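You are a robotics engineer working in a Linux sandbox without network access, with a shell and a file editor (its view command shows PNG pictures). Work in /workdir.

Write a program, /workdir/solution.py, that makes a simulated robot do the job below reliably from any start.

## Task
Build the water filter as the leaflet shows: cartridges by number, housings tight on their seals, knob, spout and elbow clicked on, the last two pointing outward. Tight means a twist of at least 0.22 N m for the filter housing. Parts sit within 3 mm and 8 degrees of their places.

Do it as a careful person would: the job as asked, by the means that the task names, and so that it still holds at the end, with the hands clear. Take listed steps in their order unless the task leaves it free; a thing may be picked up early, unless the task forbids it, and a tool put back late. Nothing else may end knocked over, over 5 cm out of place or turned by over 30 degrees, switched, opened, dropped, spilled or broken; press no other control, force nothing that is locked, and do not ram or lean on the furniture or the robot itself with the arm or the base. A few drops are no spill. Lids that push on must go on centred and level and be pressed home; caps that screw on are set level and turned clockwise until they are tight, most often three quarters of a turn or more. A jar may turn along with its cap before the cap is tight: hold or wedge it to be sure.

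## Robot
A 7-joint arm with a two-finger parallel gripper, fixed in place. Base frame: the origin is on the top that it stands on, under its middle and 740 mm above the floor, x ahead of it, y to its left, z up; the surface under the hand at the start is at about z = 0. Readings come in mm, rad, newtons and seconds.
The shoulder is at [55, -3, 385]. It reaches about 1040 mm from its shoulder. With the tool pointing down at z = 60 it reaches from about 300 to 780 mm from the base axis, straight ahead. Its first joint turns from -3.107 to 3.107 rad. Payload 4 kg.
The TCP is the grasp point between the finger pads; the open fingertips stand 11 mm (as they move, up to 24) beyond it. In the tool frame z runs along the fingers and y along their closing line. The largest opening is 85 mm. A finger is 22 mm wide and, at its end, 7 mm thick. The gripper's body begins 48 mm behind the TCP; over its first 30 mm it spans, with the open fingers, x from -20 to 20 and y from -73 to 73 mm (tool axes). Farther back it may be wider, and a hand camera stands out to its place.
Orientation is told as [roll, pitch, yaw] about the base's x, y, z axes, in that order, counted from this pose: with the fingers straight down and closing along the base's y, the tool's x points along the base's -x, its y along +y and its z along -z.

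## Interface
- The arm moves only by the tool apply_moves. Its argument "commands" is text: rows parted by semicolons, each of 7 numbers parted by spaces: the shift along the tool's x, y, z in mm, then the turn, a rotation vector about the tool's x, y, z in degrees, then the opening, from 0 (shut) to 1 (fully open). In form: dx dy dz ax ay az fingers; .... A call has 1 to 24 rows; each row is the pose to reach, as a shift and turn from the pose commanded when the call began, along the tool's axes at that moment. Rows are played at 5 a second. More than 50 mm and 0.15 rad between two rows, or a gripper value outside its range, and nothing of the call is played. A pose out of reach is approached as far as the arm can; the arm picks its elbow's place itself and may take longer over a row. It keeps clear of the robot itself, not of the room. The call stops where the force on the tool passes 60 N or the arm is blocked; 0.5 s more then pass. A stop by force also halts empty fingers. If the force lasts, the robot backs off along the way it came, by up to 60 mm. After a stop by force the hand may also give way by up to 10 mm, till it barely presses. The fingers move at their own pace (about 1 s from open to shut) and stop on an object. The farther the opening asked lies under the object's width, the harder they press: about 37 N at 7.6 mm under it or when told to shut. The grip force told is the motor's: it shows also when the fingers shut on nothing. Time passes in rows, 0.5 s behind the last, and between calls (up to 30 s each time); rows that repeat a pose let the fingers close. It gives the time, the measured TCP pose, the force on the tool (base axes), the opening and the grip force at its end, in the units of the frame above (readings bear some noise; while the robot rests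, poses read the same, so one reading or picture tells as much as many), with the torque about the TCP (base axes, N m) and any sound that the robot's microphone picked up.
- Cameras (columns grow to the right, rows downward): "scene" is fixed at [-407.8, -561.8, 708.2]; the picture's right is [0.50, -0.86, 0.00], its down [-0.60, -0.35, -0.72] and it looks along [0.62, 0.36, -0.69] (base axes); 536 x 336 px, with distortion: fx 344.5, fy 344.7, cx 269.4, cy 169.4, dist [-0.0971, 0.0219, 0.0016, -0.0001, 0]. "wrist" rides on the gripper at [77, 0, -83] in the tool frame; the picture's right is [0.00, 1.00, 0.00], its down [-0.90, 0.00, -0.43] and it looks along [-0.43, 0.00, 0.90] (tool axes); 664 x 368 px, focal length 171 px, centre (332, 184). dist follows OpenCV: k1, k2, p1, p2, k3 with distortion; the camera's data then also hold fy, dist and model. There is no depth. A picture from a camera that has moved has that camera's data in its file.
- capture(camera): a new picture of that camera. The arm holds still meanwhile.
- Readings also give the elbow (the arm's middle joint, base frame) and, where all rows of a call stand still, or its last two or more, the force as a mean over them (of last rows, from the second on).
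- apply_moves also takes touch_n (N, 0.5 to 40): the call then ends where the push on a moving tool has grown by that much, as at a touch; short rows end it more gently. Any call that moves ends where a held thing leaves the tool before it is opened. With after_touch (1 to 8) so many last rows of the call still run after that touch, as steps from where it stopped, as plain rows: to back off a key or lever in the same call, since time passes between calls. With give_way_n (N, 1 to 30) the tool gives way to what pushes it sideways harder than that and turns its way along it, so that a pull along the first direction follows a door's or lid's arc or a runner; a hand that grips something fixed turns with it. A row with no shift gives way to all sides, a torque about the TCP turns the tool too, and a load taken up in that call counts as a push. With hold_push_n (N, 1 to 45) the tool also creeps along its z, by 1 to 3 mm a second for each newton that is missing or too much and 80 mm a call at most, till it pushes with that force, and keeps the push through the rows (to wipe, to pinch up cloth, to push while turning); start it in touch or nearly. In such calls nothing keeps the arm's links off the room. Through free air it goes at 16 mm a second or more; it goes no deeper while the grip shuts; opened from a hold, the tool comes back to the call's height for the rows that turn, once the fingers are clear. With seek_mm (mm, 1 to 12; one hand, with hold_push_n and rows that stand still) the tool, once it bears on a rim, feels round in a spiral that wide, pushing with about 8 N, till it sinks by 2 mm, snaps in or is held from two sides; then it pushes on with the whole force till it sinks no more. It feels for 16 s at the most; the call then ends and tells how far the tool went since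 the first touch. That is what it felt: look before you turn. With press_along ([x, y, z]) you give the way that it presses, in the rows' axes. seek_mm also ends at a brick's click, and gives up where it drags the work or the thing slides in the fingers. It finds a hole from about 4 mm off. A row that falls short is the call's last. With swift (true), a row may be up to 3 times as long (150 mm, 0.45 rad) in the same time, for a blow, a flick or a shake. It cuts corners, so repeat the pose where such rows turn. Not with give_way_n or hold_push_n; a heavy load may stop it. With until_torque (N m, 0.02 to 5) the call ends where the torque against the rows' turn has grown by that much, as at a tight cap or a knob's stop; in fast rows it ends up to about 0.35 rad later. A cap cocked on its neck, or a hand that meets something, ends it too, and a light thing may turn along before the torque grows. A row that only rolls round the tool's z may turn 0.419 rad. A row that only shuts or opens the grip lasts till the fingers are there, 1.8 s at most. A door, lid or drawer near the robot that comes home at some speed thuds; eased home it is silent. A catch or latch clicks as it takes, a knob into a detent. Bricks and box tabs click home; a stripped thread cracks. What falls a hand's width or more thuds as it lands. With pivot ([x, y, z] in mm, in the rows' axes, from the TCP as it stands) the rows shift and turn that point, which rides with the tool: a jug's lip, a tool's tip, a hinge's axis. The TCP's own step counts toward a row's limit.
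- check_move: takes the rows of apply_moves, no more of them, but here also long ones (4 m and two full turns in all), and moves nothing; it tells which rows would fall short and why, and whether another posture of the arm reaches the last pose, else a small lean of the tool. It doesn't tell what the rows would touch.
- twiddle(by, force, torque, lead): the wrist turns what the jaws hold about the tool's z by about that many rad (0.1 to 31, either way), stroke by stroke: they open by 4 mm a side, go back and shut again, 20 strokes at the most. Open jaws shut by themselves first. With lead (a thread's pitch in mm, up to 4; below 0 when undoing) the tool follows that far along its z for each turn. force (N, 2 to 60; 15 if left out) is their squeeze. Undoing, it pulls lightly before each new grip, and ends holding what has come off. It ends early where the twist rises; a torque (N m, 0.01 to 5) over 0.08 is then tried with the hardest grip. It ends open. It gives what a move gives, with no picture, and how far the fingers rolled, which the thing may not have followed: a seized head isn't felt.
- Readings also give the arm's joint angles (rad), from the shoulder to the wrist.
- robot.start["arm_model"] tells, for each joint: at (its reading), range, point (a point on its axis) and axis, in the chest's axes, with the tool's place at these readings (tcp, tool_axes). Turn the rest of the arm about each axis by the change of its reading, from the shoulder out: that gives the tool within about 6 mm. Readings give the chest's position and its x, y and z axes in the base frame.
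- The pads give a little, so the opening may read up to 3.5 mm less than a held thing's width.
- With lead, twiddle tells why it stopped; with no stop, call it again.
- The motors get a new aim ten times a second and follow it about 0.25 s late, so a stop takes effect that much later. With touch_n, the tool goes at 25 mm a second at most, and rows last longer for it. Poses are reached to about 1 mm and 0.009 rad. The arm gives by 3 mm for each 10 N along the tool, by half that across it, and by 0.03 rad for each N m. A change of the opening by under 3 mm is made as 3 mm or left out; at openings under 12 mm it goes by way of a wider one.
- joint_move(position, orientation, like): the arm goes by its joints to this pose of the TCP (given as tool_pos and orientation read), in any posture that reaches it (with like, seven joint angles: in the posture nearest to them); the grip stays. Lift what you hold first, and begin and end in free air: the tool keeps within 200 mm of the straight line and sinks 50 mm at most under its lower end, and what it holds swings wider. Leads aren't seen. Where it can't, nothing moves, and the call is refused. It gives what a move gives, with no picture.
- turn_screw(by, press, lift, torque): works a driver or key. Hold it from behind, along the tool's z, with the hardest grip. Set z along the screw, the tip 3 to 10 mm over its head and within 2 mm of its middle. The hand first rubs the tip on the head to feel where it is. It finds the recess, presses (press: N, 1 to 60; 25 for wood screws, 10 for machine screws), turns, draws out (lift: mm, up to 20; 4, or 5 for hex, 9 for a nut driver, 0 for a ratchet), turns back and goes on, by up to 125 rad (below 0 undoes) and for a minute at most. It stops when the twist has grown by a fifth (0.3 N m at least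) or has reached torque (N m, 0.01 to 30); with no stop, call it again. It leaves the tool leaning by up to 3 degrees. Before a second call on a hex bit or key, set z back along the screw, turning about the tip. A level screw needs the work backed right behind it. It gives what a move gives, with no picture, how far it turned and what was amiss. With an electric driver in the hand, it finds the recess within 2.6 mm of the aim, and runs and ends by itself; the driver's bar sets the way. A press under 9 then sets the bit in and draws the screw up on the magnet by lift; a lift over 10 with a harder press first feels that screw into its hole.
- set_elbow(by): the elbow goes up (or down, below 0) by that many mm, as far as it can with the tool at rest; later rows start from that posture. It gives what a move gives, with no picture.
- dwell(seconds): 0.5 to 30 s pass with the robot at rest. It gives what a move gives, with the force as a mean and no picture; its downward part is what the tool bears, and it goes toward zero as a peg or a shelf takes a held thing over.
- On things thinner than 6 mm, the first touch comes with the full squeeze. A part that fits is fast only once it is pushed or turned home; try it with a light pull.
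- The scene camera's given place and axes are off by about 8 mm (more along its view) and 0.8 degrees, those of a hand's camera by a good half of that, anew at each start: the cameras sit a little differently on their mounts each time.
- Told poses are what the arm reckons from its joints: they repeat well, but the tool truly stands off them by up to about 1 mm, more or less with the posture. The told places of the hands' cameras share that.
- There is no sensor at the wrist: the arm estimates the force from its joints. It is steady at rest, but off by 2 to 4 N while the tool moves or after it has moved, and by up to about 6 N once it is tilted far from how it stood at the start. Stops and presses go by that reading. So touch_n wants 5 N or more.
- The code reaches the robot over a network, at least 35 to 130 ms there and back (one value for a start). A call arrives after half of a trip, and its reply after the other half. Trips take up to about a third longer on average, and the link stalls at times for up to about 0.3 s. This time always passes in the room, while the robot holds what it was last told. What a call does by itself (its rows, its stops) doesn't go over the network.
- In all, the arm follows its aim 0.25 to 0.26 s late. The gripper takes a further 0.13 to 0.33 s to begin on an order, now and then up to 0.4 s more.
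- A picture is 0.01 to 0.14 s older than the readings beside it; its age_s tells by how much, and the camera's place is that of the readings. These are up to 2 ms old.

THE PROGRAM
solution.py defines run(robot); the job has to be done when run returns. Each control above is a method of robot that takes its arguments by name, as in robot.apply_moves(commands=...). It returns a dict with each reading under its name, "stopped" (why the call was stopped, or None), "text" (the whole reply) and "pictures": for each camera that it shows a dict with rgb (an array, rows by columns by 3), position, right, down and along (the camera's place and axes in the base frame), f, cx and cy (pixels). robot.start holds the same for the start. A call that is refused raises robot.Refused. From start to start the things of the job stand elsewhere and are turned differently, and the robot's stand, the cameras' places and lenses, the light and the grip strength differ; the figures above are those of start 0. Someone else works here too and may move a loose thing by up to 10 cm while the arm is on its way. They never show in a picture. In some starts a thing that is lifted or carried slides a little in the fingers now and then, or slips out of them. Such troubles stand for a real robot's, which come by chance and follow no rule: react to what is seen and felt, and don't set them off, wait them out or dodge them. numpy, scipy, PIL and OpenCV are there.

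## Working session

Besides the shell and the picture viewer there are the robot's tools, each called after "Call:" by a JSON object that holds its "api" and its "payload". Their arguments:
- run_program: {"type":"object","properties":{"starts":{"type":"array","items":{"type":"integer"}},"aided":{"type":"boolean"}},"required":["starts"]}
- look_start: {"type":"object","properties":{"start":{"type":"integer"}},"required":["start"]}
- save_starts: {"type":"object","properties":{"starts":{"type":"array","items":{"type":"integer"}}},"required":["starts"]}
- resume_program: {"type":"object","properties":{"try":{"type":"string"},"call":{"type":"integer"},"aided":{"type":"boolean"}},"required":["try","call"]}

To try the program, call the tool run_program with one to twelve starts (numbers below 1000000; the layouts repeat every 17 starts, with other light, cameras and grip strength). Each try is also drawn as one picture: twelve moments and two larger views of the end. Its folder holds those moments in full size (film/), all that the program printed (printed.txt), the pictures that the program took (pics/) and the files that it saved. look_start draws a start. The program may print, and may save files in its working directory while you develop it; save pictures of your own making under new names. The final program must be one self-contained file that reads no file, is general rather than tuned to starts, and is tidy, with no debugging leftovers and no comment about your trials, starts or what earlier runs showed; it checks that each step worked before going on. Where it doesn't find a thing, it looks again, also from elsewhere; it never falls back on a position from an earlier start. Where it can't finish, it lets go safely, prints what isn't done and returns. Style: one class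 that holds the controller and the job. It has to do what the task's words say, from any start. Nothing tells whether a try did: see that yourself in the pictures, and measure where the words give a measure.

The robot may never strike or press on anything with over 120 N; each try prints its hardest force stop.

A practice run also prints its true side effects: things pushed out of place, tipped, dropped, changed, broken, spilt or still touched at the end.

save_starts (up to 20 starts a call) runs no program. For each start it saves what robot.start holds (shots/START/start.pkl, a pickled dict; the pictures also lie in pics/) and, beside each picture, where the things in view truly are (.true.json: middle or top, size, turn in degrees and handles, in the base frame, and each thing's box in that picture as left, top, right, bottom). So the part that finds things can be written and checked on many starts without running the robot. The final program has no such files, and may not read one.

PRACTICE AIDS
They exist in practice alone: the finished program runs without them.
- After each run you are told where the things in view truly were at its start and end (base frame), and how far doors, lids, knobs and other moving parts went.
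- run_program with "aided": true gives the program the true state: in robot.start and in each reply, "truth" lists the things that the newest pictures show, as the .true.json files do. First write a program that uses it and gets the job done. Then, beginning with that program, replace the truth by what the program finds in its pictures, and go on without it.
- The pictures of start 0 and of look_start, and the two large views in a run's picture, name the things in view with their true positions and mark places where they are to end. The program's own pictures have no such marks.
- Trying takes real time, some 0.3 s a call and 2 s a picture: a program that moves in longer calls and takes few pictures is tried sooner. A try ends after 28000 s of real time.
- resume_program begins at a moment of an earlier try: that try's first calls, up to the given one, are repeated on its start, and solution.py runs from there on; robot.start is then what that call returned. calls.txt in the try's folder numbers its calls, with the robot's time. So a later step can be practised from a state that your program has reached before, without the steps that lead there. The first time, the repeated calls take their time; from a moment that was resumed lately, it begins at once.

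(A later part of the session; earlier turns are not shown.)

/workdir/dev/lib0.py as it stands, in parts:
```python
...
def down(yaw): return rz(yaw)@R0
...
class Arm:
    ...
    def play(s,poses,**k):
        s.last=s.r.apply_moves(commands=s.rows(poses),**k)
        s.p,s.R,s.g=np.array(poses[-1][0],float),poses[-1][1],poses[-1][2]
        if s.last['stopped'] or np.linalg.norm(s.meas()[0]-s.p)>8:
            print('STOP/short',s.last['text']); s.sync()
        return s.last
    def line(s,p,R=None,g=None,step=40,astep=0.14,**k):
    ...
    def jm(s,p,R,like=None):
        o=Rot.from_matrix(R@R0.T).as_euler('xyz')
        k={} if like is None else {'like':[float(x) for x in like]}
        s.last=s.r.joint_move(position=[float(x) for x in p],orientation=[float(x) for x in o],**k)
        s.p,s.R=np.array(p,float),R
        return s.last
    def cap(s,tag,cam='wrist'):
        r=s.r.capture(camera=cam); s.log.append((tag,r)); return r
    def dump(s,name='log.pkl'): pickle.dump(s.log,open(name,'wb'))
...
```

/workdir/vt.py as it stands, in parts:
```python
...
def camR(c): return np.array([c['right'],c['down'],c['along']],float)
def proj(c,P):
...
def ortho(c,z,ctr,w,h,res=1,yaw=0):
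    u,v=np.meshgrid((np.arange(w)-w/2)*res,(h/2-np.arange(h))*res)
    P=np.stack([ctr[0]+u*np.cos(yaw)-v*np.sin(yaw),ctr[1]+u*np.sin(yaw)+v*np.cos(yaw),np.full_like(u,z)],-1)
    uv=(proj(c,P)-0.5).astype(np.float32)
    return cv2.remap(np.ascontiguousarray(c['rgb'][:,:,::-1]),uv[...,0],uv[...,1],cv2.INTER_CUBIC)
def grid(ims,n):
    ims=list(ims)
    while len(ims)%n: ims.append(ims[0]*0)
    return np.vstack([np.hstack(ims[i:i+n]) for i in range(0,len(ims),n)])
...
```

View /workdir/v/a.png

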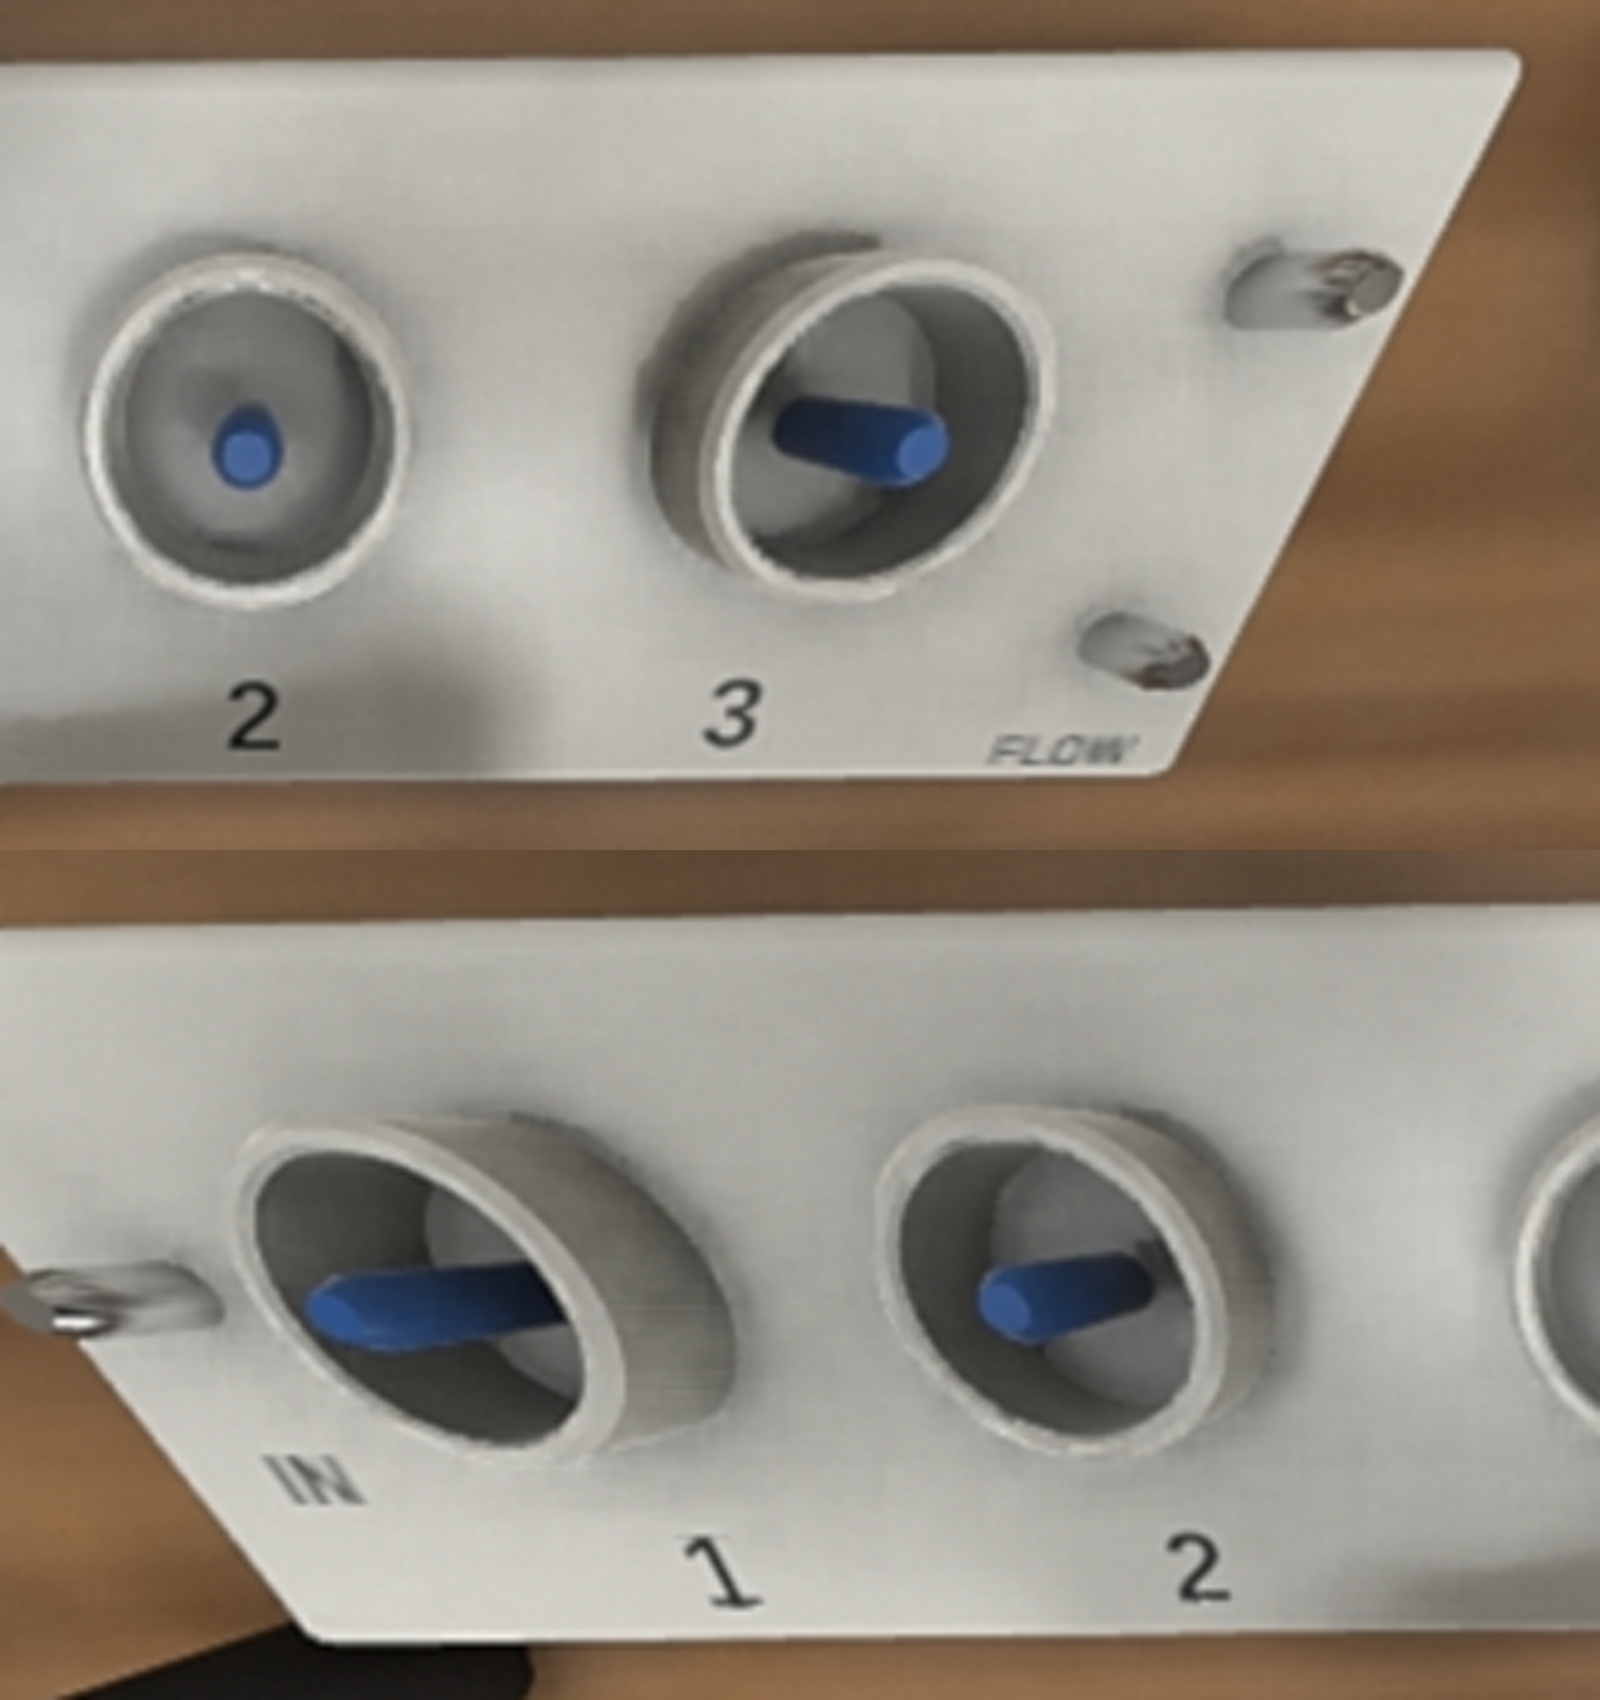

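View /workdir/v/b.png

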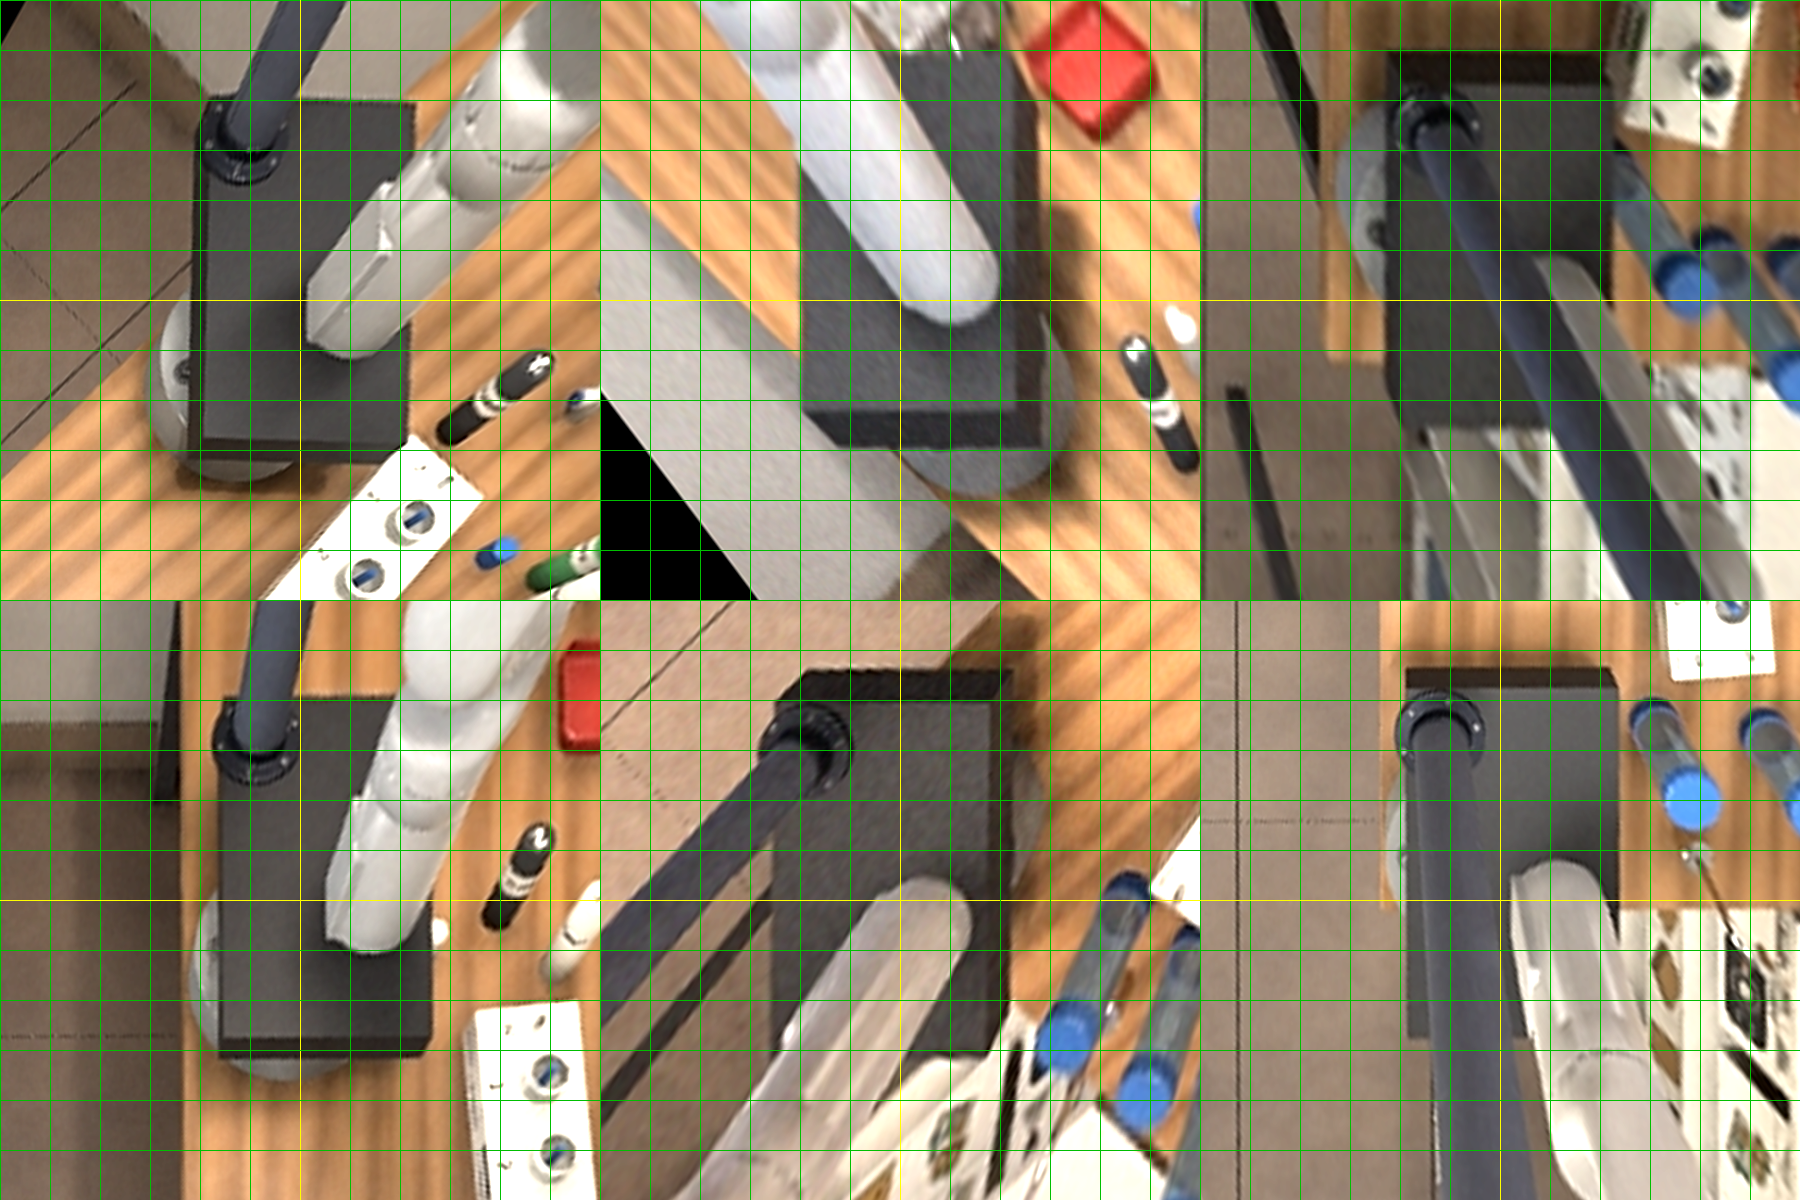

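```bash
cd /workdir; cat > fitbase.py <<'E'
from vt import *
import sys
from scipy.spatial.transform import Rotation as Rot
from scipy.optimize import least_squares
from scipy.ndimage import map_coordinates, gaussian_filter1d
def rz(a): return Rot.from_rotvec([0,0,a]).as_matrix()
def corr(c,m):
    R=camR(c).T; U,_,Vt=np.linalg.svd(R); R=U@Vt
    d=dict(c); d['position']=np.array(c['position'])+R@m[:3]; R=R@Rot.from_rotvec(m[3:6]/100).as_matrix()
    d['right'],d['down'],d['along']=R.T
    if len(m)>6: d['f']=c['f']+m[6]; d['cx']=c['cx']+m[7]; d['cy']=c['cy']+m[8]; d['dist']=[m[9]/100,0,0,0,0]
    return d
def find(img,uv,n,reach):
    s=np.arange(-reach-1,reach+1.01,0.25)
    q=uv[:,None]+n[:,None]*s[None,:,None]-0.5
    v=map_coordinates(img,[q[...,1],q[...,0]],order=1,mode='nearest')
    d=gaussian_filter1d(v,2.5,axis=1,order=1)*4
    k=np.argmax(d[:,4:-4],1)+4; i=np.arange(len(k))
    a,b,c=d[i,k-1],d[i,k],d[i,k+1]
    off=s[k]+0.25*np.clip(0.5*(a-c)/np.minimum(a-2*b+c,-1e-9),-1,1)
    return uv+n*off[:,None],b
names='x y yaw L W H zn rn nx1 nx2 nx3 ny'.split()
def model(p):
    x,y,yaw,L,W,H,zn,rn,n1,n2,n3,ny=p
    P=[];N=[];K=[]
    for s in(-1,1):
        for t in np.linspace(-.96,.96,50): P.append([t*L,s*W,H]);N.append([0,-s,0]);K.append(0)
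        for t in np.linspace(-.88,.88,24): P.append([s*L,t*W,H]);N.append([-s,0,0]);K.append(0)
    for nx in (n1,n2,n3):
        for a in np.arange(48)*2*np.pi/48: P.append([nx+rn*np.cos(a),ny+rn*np.sin(a),zn]);N.append([np.cos(a),np.sin(a),0]);K.append(1)
    R=rz(np.radians(yaw))
    return np.array(P)@R.T+[x,y,0],np.array(N)@R.T,np.array(K)
def fit(V,x0,intr=False):
    p=np.array([*x0,170,55,40,60,19,-80,0,80,0]+[0]*10,float)
    for reach in (9,6,4,2,2,1.5):
        obs=[]
        P,N,K=model(p[:12])
        for c0 in V:
            c=corr(c0,p[12:]); uv=proj(c,P); t=proj(c,P+np.cross(N,[0,0,1])*.1)-uv; n=np.stack([-t[:,1],t[:,0]],1); n/=np.linalg.norm(n,axis=1)[:,None]+1e-12
            n*=np.sign(((proj(c,P+N*.1)-uv)*n).sum(1))[:,None]
            img=c0['rgb'][:,:,2].astype(float); img2=c0['rgb'][:,:,:2].mean(2)
            tg,st=find(img,uv,n,reach); tg2,st2=find(img2,uv,n,reach); tg[K==1]=tg2[K==1]; st[K==1]=st2[K==1]
            ok=(uv[:,0]>5)&(uv[:,0]<659)&(uv[:,1]>5)&(uv[:,1]<215)&(st>6)&((K==1)|(((c['position']-P)*N).sum(1)>0))
            obs.append((c0,ok,tg[ok],n[ok]))
        def res(q):
            P,_,_=model(q[:12])
            return np.concatenate([((proj(corr(c,q[12:]),P[ok])-tg)*n).sum(1) for c,ok,tg,n in obs]+[[(q[5]-40)*10],q[18:]*(0.001 if intr else 100)])
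        r=least_squares(res,p,loss='soft_l1',f_scale=0.2); p=r.x
    print(dict(zip(names,p.round(2).tolist())),p[12:].round(2),'mad',np.median(abs(r.fun)),len(r.fun))
    return p
if __name__=='__main__':
    L=pickle.load(open('runs/003_start1/log.pkl','rb'))
    V=[L[i][1]['pictures']['wrist'] for i in range(9)]
    p=fit(V,(436,-77,-49)); np.save('p1.npy',p)
    fit(V,(436,-77,-49),True); fit(V[:4],(436,-77,-49))
    ims=[]
    for i in (4,6,8):
        ims.append(ortho(corr(V[i],p[12:]),40,p[:2],1800,600,0.2,np.radians(p[2])))
        for k in range(0,1800,50): cv2.line(ims[-1],(k,0),(k,20),(0,255,255),1)
    cv2.imwrite('v/a.png',np.vstack(ims))
E
python3 fitbase.py
```

```text
{'x': 436.3, 'y': -76.68, 'yaw': -48.49, 'L': 169.6, 'W': 54.57, 'H': 40.0, 'zn': 58.9, 'rn': 19.22, 'nx1': -85.2, 'nx2': -0.23, 'nx3': 84.9, 'ny': 7.87} [ 2.48 -3.99 -8.6   0.55 -0.19  0.35  0.    0.   -0.    0.01] mad 0.1818284747058598 2317
{'x': 436.33, 'y': -76.71, 'yaw': -48.49, 'L': 169.64, 'W': 54.6, 'H': 40.0, 'zn': 58.96, 'rn': 19.23, 'nx1': -85.21, 'nx2': -0.23, 'nx3': 84.92, 'ny': 7.88} [ 2.7  -3.99 -8.77  0.61 -0.18  0.36  0.07  0.24 -0.14  0.06] mad 0.1770823246273464 2316
{'x': 436.37, 'y': -76.67, 'yaw': -55.86, 'L': 217.16, 'W': 70.01, 'H': 40.0, 'zn': 65.08, 'rn': 24.63, 'nx1': -108.67, 'nx2': -0.23, 'nx3': 108.54, 'ny': 10.06} [  8.61  14.54 -68.21   0.51  -5.67  12.02  -0.     0.     0.     0.  ] mad 0.12358501171319344 1022
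```

View /workdir/v/a.png

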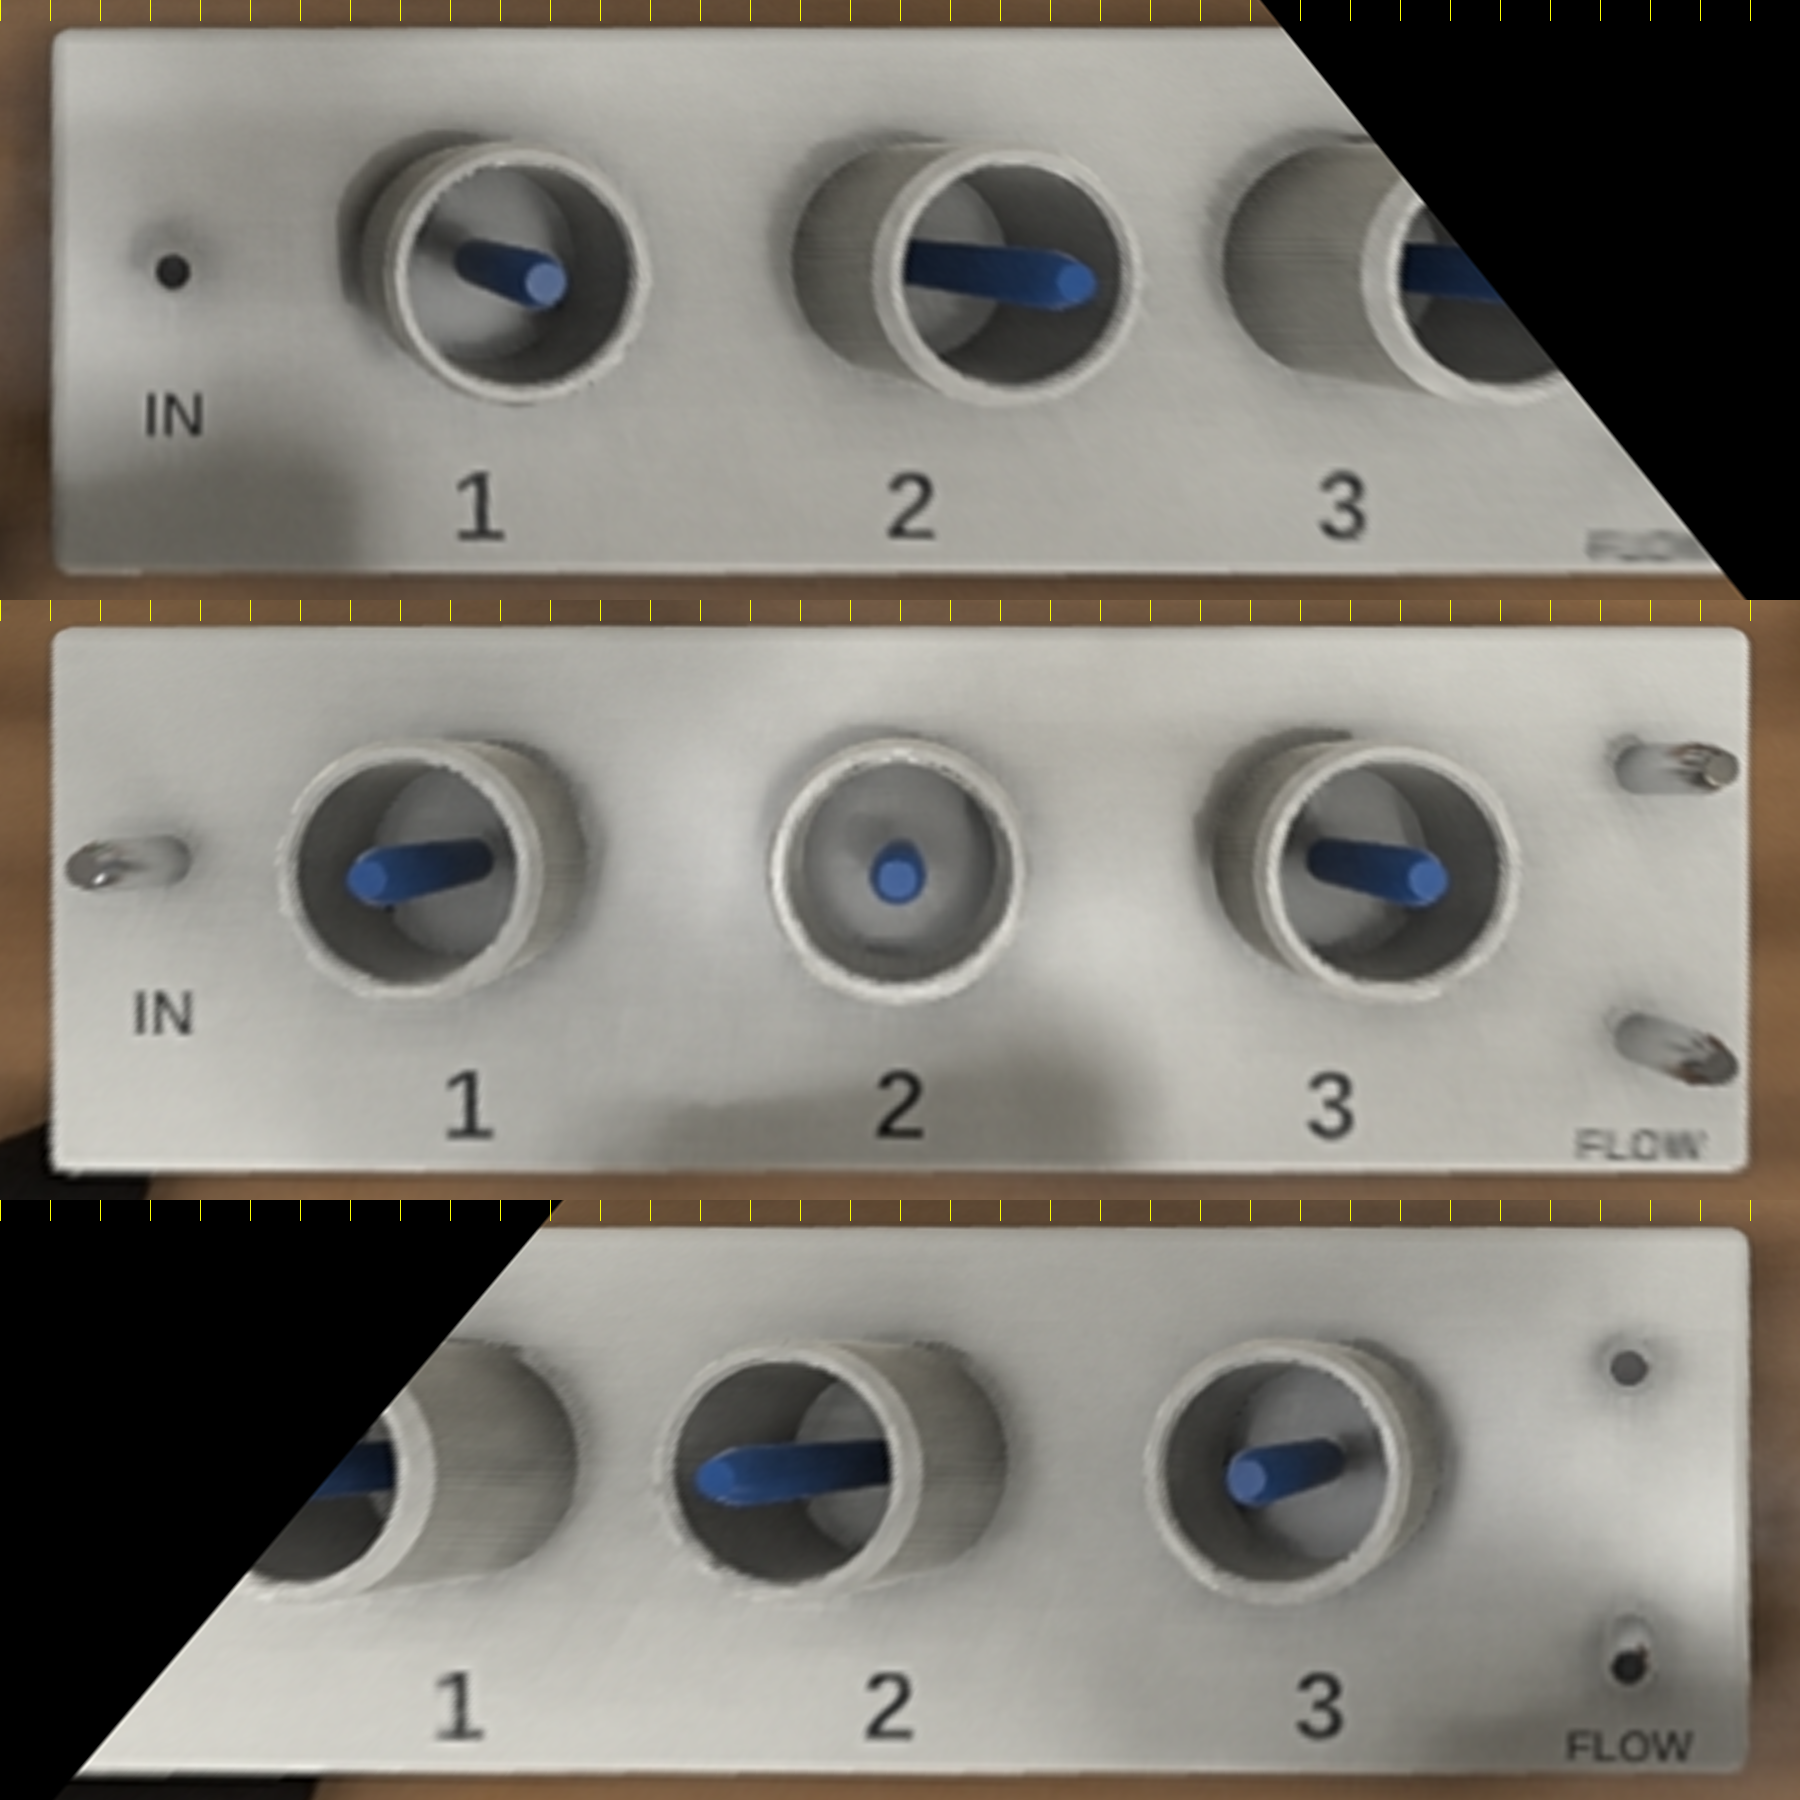

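```bash
cd /workdir; cat > t1.py <<'E'
from fitbase import *
L=pickle.load(open('runs/003_start1/log.pkl','rb'))
p=np.load('p1.npy'); W=lambda i:corr(L[i][1]['pictures']['wrist'],p[12:])
R=rz(np.radians(p[2])); o=np.array([p[0],p[1],0])
def T(obs):
    q=tri([(W(i),proj(W(i),[o+R@[(u-900)*.2,(300-v)*.2,40]])[0]) for i,u,v in obs]); return (R.T@(q-o)).round(1)
print('in',T([(4,172,271),(6,84,264)]))
print('spout',T([(8,1628,168),(6,1720,168)]))
print('knob',T([(8,1628,467),(6,1718,463)]))
print('spig',T([(4,544,284),(6,368,280)]),T([(4,1074,283),(6,897,279),(8,715,277)]),T([(6,1427,280),(8,1247,279)]))
def side(c,ctr,res=0.25,w=440,h=600):
    d=np.array(ctr)-c['position'][:2]; d/=np.linalg.norm(d); t=np.array([d[1],-d[0]])
    return plane(c,ctr,t,res,w,h)
def plane(c,ctr,t,res=.25,w=440,h=600):
    u,v=np.meshgrid((np.arange(w)-w/2)*res,(h-np.arange(h))*res-10)
    P=np.stack([ctr[0]+u*t[0],ctr[1]+u*t[1],v],-1); uv=(proj(c,P)-.5).astype(np.float32)
    a=cv2.remap(np.ascontiguousarray(c['rgb'][:,:,::-1]),uv[...,0],uv[...,1],cv2.INTER_CUBIC)
    for k in range(0,600,40): cv2.line(a,(0,k),(12,k),(0,255,255),1); cv2.line(a,(k+20,0),(k+20,12),(0,255,255),1)
    return a
a=np.radians(-152); t=np.array([np.cos(a),np.sin(a)])
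top=[plane(W(i),(529,-436),t) for i in (3,8,14,16)]
def O(i,z,c,yaw=0):
    a=ortho(W(i),z,c,440,440,0.2,np.radians(yaw))
    for k in range(20,440,50): cv2.line(a,(0,k),(12,k),(0,255,255),1); cv2.line(a,(k,0),(k,12),(0,255,255),1)
    cv2.drawMarker(a,(220,220),(0,255,255),0,10)
    return a
r2=[O(18,36,(154,224),155),O(19,36,(154,224),155),O(20,36,(154,224),155),O(21,26,(371,231))]
r3=[O(11,19,(535,-7),-46),O(15,115,(441,-307)),O(23,100,(328,183)),O(13,32,(529,-436),-152)]
cv2.imwrite('v/a.png',np.vstack([np.hstack(top),np.hstack(r2),np.hstack(r3)]))
E
python3 t1.py
```

```text
in [-145.2    8.5   55.3]
spout [145.9  26.1  55.6]
knob [145.9 -26.8  55.4]
spig [-85.2   7.7  67.4] [-0.2  8.  67.7] [84.9  7.9 67.5]
```

View /workdir/v/a.png

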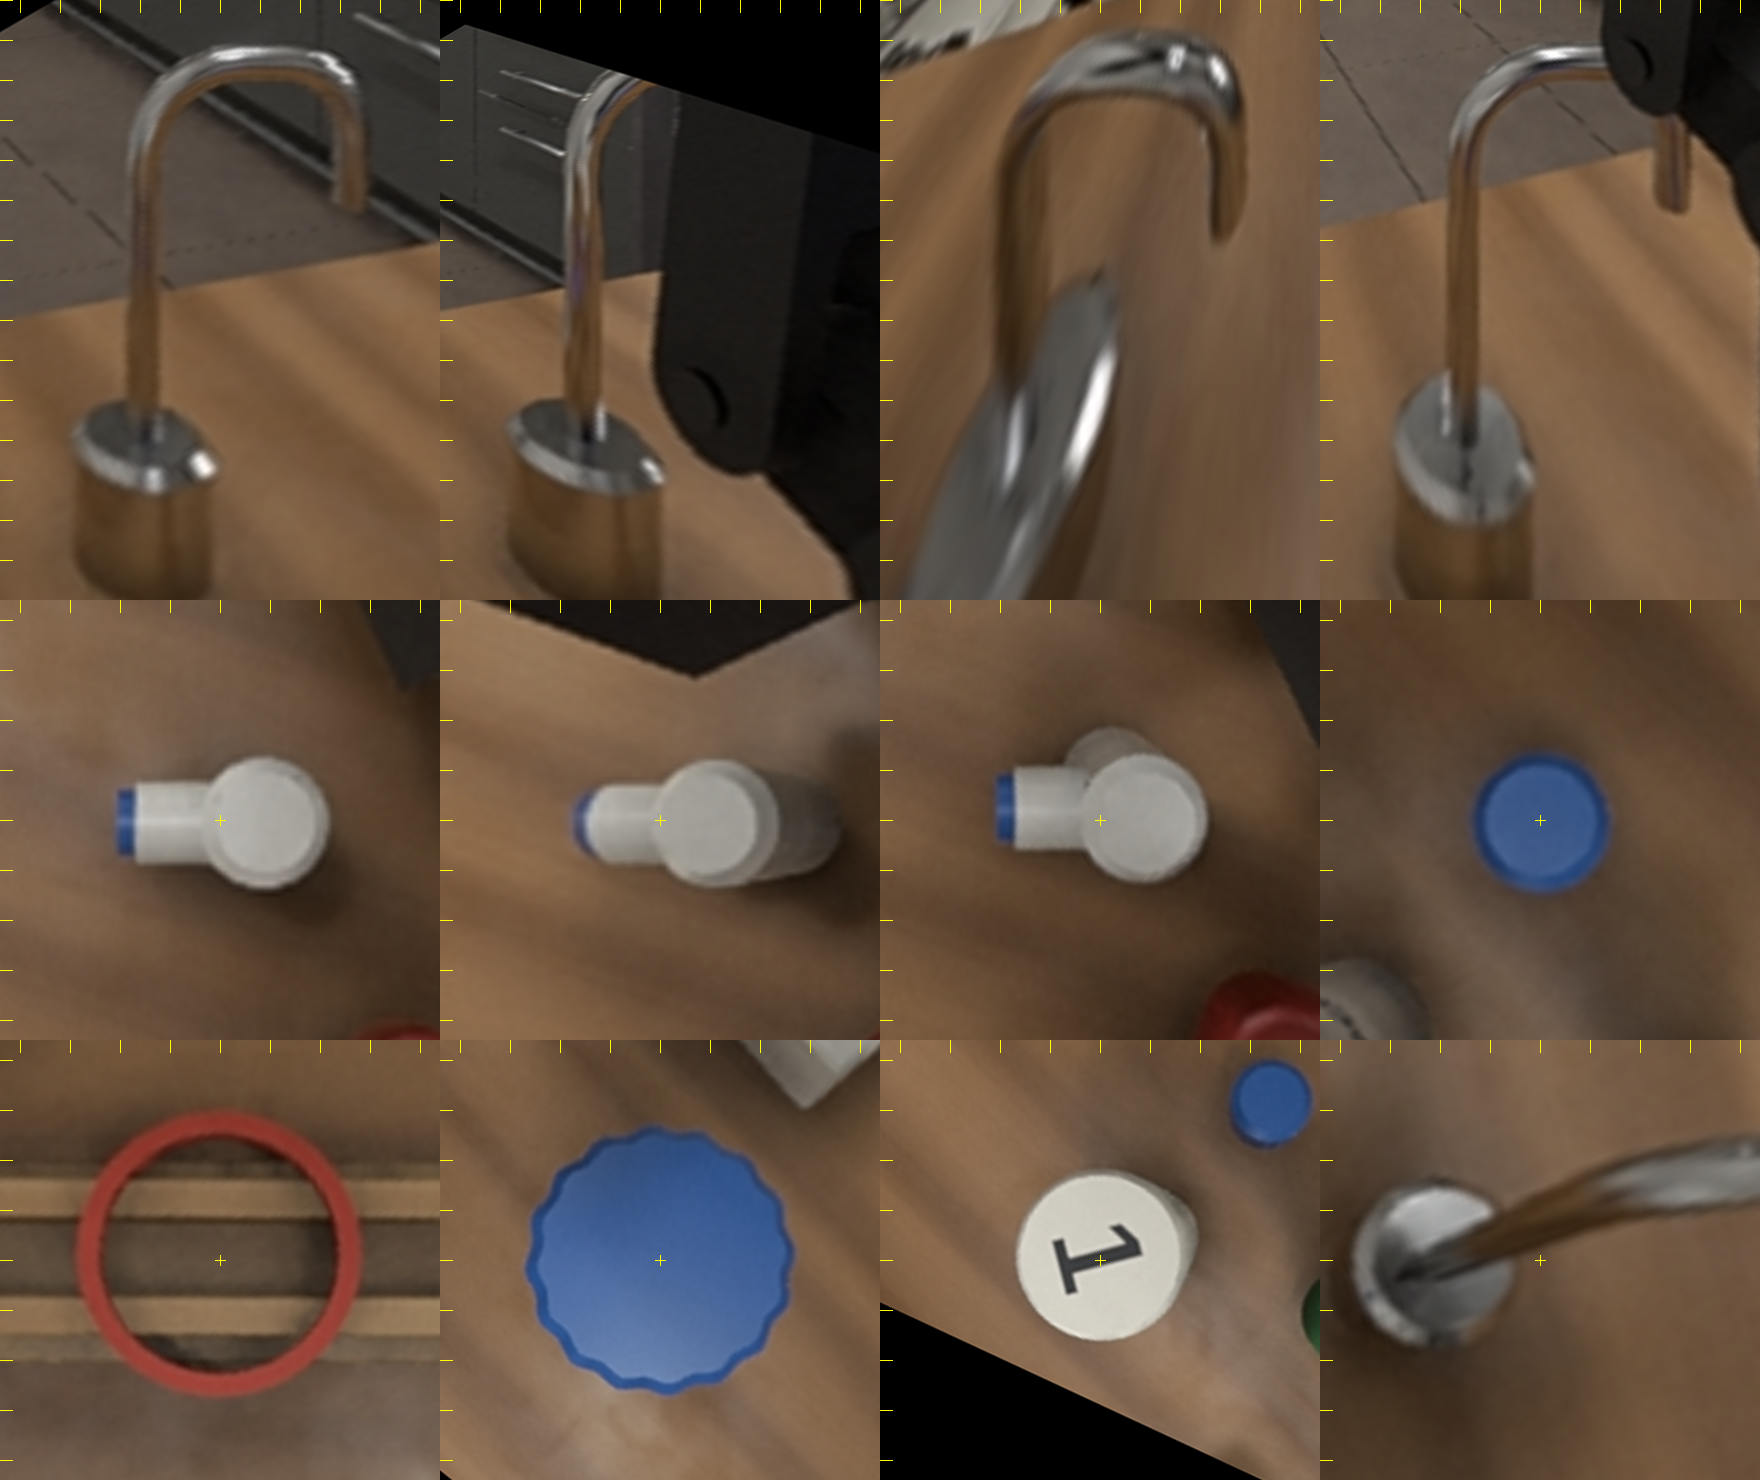

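```bash
cd /workdir; cat >> dev/lib0.py <<'E'
def tip(gap):
    s=np.sin(np.radians(-5.3))+gap/2/57.15
    return 11+57.15*(np.sqrt(1-s*s)-np.cos(np.radians(40.6)))*13/13.75
def brief(tag,r):
    skip=('text','truth','pictures','chest position','chest axes','elbow','joint angles',"joints allow a turn about the tool's z of")
    print(tag,' '.join(f'{k}={v}' for k,v in r.items() if k not in skip and v is not None))
class X(Arm):
    def go(a,p,yaw,g=None,zs=260):
        az=np.arctan2(p[1],p[0]-60); j7=(yaw-az)%(2*np.pi)-np.pi
        a.line([a.p[0],a.p[1],max(a.p[2],zs)])
        a.jm([p[0],p[1],max(p[2],zs)],down(yaw),like=[az,.5,0,1.6,0,1,j7])
        return a.line(p,g=g)
    def grip(a,gap,n=3):
        r=a.play([(a.p,a.R,gap/85)]*n); brief(f'grip {gap}',r); return r
    def z(a,z,tag='z',**k):
        r=a.line([a.p[0],a.p[1],z],**k); brief(f'{tag} {z:.1f}',r); return r
    def truth(a,tag,names):
        r=a.cap(tag); print(tag,[(t['name'],t['centre'],t['size'],t['yaw'],t['tilt'],t['foot_top_z']) for t in r['truth'] if any(n in t['name'] for n in names)]); return r
E
cat > dev/e3.py <<'E'
def run(robot):
    a=X(robot)
    bc=np.array([436.3,-76.7,0]); by=np.radians(-48.5); Rb=rz(by)
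    for k,(s,nx,gap) in enumerate((((473,58),-85,52),((535,-6),0,49))):
        yaw=np.radians(-46)+np.pi
        a.go([*s,90],yaw,g=66/85); a.truth('above',['seal'])
        a.z(15+tip(53),step=15)
        for g in ((58,55,52) if k==0 else (gap,)):
            a.grip(g); a.truth('grip',['seal'])
        a.z(80,step=10); a.truth('lift',['seal'])
        n=bc+Rb@[nx,8,0]
        a.z(110); a.line([n[0],n[1],110]); a.z(62+tip(53)); a.truth('over',['seal'])
        for z in (59,56,53,50,46,43,41,40,39,38):
            r=a.z(z+tip(53),step=2)
            if r['force'][2]>12: break
        a.truth('down',['seal'])
        a.grip(64); a.z(120); a.truth('after',['seal','base'])
    a.dump()
E
cat dev/lib0.py dev/e3.py > solution.py
cat > mont.py <<'E'
import sys,glob
from vt import *
d=sorted(glob.glob('runs/*'))[-1] if sys.argv[1]=='last' else glob.glob(f'runs/{sys.argv[1]}*')[0]
L=pickle.load(open(d+'/log.pkl','rb'))
x0,x1,y0,y1,k,n=[float(v) for v in sys.argv[2].split(',')] if len(sys.argv)>2 else (0,664,0,368,1,3)
sel=[int(v) for v in sys.argv[3].split(',')] if len(sys.argv)>3 else range(len(L))
ims=[]
for i in sel:
    t,r=L[i]
    if 'wrist' in r['pictures']:
        a=r['pictures']['wrist']['rgb'][int(y0):int(y1),int(x0):int(x1),::-1]
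        a=cv2.resize(a,None,fx=k,fy=k,interpolation=cv2.INTER_CUBIC); cv2.putText(a,f'{i} {t}',(5,20),0,0.6,(0,255,255),2); ims.append(a)
cv2.imwrite('v/a.png',grid(ims,int(n)))
E
```

```text
(no output)
```

Call:
{"api": "run_program", "payload": {"starts": [1], "aided": true}}

```text
start 1: the program ran to its end; ended at 54 s after 58 calls; force stops 0; side effects: none; picture: runs/005_start1/film.png
truly, at the start (base frame, mm): water filter base middle [436.0, -77.0, 34.0], turned -49.0 degrees; housing seal middle [473.0, 58.0, 19.0], turned -46.0 degrees; sediment cartridge middle [328.0, 183.0, 50.0], turned -75.0 degrees; housing seal middle [535.0, -7.0, 19.0], turned -46.0 degrees; carbon cartridge middle [238.0, 28.0, 50.0], turned 37.0 degrees; housing seal middle [598.0, -72.0, 19.0], turned -46.0 degrees; mineral cartridge middle [402.0, 153.0, 50.0], turned 132.0 degrees; filter housing middle [441.0, -307.0, 58.0], turned -142.0 degrees; filter housing middle [653.0, -259.0, 58.0], turned -44.0 degrees; filter housing middle [742.0, -153.0, 58.0], turned -17.0 degrees; gooseneck spout middle [529.0, -436.0, 65.0], turned -152.0 degrees; inlet elbow middle [154.0, 224.0, 18.0], turned 155.0 degrees; flow knob middle [371.0, 231.0, 13.0], turned -34.0 degrees; seal rest middle [535.0, -7.0, 8.0], turned -46.0 degrees; leaflet middle [667.0, 147.0, 133.0], turned -45.0 degrees
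truly, at the end (base frame, mm): water filter base middle [436.0, -77.0, 34.0], turned -49.0 degrees; housing seal middle [472.0, 58.0, 19.0], turned -46.0 degrees; sediment cartridge middle [328.0, 183.0, 50.0], turned -75.0 degrees; housing seal middle [535.0, -7.0, 19.0], turned -46.0 degrees; carbon cartridge middle [238.0, 28.0, 50.0], turned 37.0 degrees; housing seal middle [598.0, -72.0, 19.0], turned -46.0 degrees; mineral cartridge middle [402.0, 153.0, 50.0], turned 132.0 degrees; filter housing middle [441.0, -307.0, 58.0], turned -142.0 degrees; filter housing middle [653.0, -259.0, 58.0], turned -44.0 degrees; filter housing middle [742.0, -153.0, 58.0], turned -17.0 degrees; gooseneck spout middle [529.0, -436.0, 65.0], turned -152.0 degrees; inlet elbow middle [154.0, 224.0, 18.0], turned 155.0 degrees; seal rest middle [535.0, -7.0, 8.0], turned -46.0 degrees; leaflet middle [667.0, 147.0, 133.0], turned -45.0 degrees
4] moment=[-0.26, 0.09, -0.03] finger_gap=49.2 finger_force=0.0
z 73.1 time_s=45.0 tool_pos=[442.0, -71.0, 73.1] orientation=[-0.002, 0.0, 2.34] force=[-0.6, 0.1, -0.6] moment=[-0.07, -0.03, -0.06] finger_gap=49.2 finger_force=0.1
z 70.1 time_s=46.0 tool_pos=[442.1, -71.0, 69.8] orientation=[-0.002, 0.0, 2.34] force=[0.0, -0.3, -0.1] moment=[0.0, 0.05, -0.01] finger_gap=49.2 finger_force=0.0
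z 66.1 time_s=47.0 tool_pos=[442.3, -71.1, 66.3] orientation=[-0.002, 0.0, 2.34] force=[0.8, 0.2, -1.6] moment=[-0.1, -0.01, 0.06] finger_gap=49.2 finger_force=0.1
z 63.1 time_s=48.0 tool_pos=[442.2, -71.2, 63.6] orientation=[-0.002, 0.0, 2.34] force=[0.4, 0.6, -1.0] moment=[-0.19, -0.02, 0.04] finger_gap=49.2 finger_force=0.0
z 61.1 time_s=48.7 tool_pos=[442.2, -71.2, 63.6] orientation=[-0.002, 0.0, 2.34] force=[-0.6, 0.8, 2.9] moment=[-0.19, -0.01, 0.04] finger_gap=49.2 finger_force=0.2
z 60.1 time_s=49.5 tool_pos=[442.3, -71.2, 63.5] orientation=[0.0, 0.002, 2.34] force=[-1.0, 0.8, 5.4] moment=[-0.2, 0.02, 0.05] finger_gap=49.6 finger_force=0.8
z 59.1 time_s=50.3 tool_pos=[442.3, -71.1, 63.5] orientation=[0.0, 0.002, 2.34] force=[-1.5, 0.8, 7.8] moment=[-0.22, 0.05, 0.04] finger_gap=50.0 finger_force=1.8
z 58.1 time_s=51.0 tool_pos=[442.4, -71.0, 63.4] orientation=[0.0, 0.002, 2.34] force=[-2.0, 1.0, 10.1] moment=[-0.23, 0.09, 0.04] finger_gap=50.0 finger_force=1.9
down [('housing seal', [472.0, 58.0, 19.0], [55.0, 55.0, 5.0], -46.0, 0, [16.0, 21.0]), ('housing seal', [535.0, -7.0, 19.0], [55.0, 55.0, 5.0], -46.0, 0, [16.0, 21.0]), ('housing seal', [598.0, -72.0, 19.0], [55.0, 55.0, 5.0], -46.0, 0, [16.0, 21.0]), ('seal rest', [535.0, -7.0, 8.0], [250.0, 44.0, 16.0], -46.0, 0, [0.0, 16.0])]
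grip 64 time_s=53.1 tool_pos=[442.3, -71.0, 63.6] orientation=[-0.002, 0.0, 2.34] force=[0.6, -0.3, -1.8] mean force=[0.58, -0.31, -1.51] moment=[-0.02, 0.21, 0.06] finger_gap=64.4 finger_force=0.0
z 120.0 time_s=54.1 tool_pos=[442.7, -71.6, 120.3] orientation=[-0.002, 0.002, 2.34] force=[1.2, -0.8, -0.3] moment=[-0.04, 0.29, 0.06] finger_gap=64.4 finger_force=0.1
after [('water filter base', [436.0, -77.0, 34.0], [340.0, 110.0, 68.0], -49.0, 0, [0.0, 68.0]), ('housing seal', [472.0, 58.0, 19.0], [55.0, 55.0, 5.0], -46.0, 0, [16.0, 21.0]), ('housing seal', [535.0, -7.0, 19.0], [55.0, 55.0, 5.0], -46.0, 0, [16.0, 21.0]), ('housing seal', [598.0, -72.0, 19.0], [55.0, 55.0, 5.0], -46.0, 0, [16.0, 21.0]), ('seal rest', [535.0, -7.0, 8.0], [250.0, 44.0, 16.0], -46.0, 0, [0.0, 16.0])]
```

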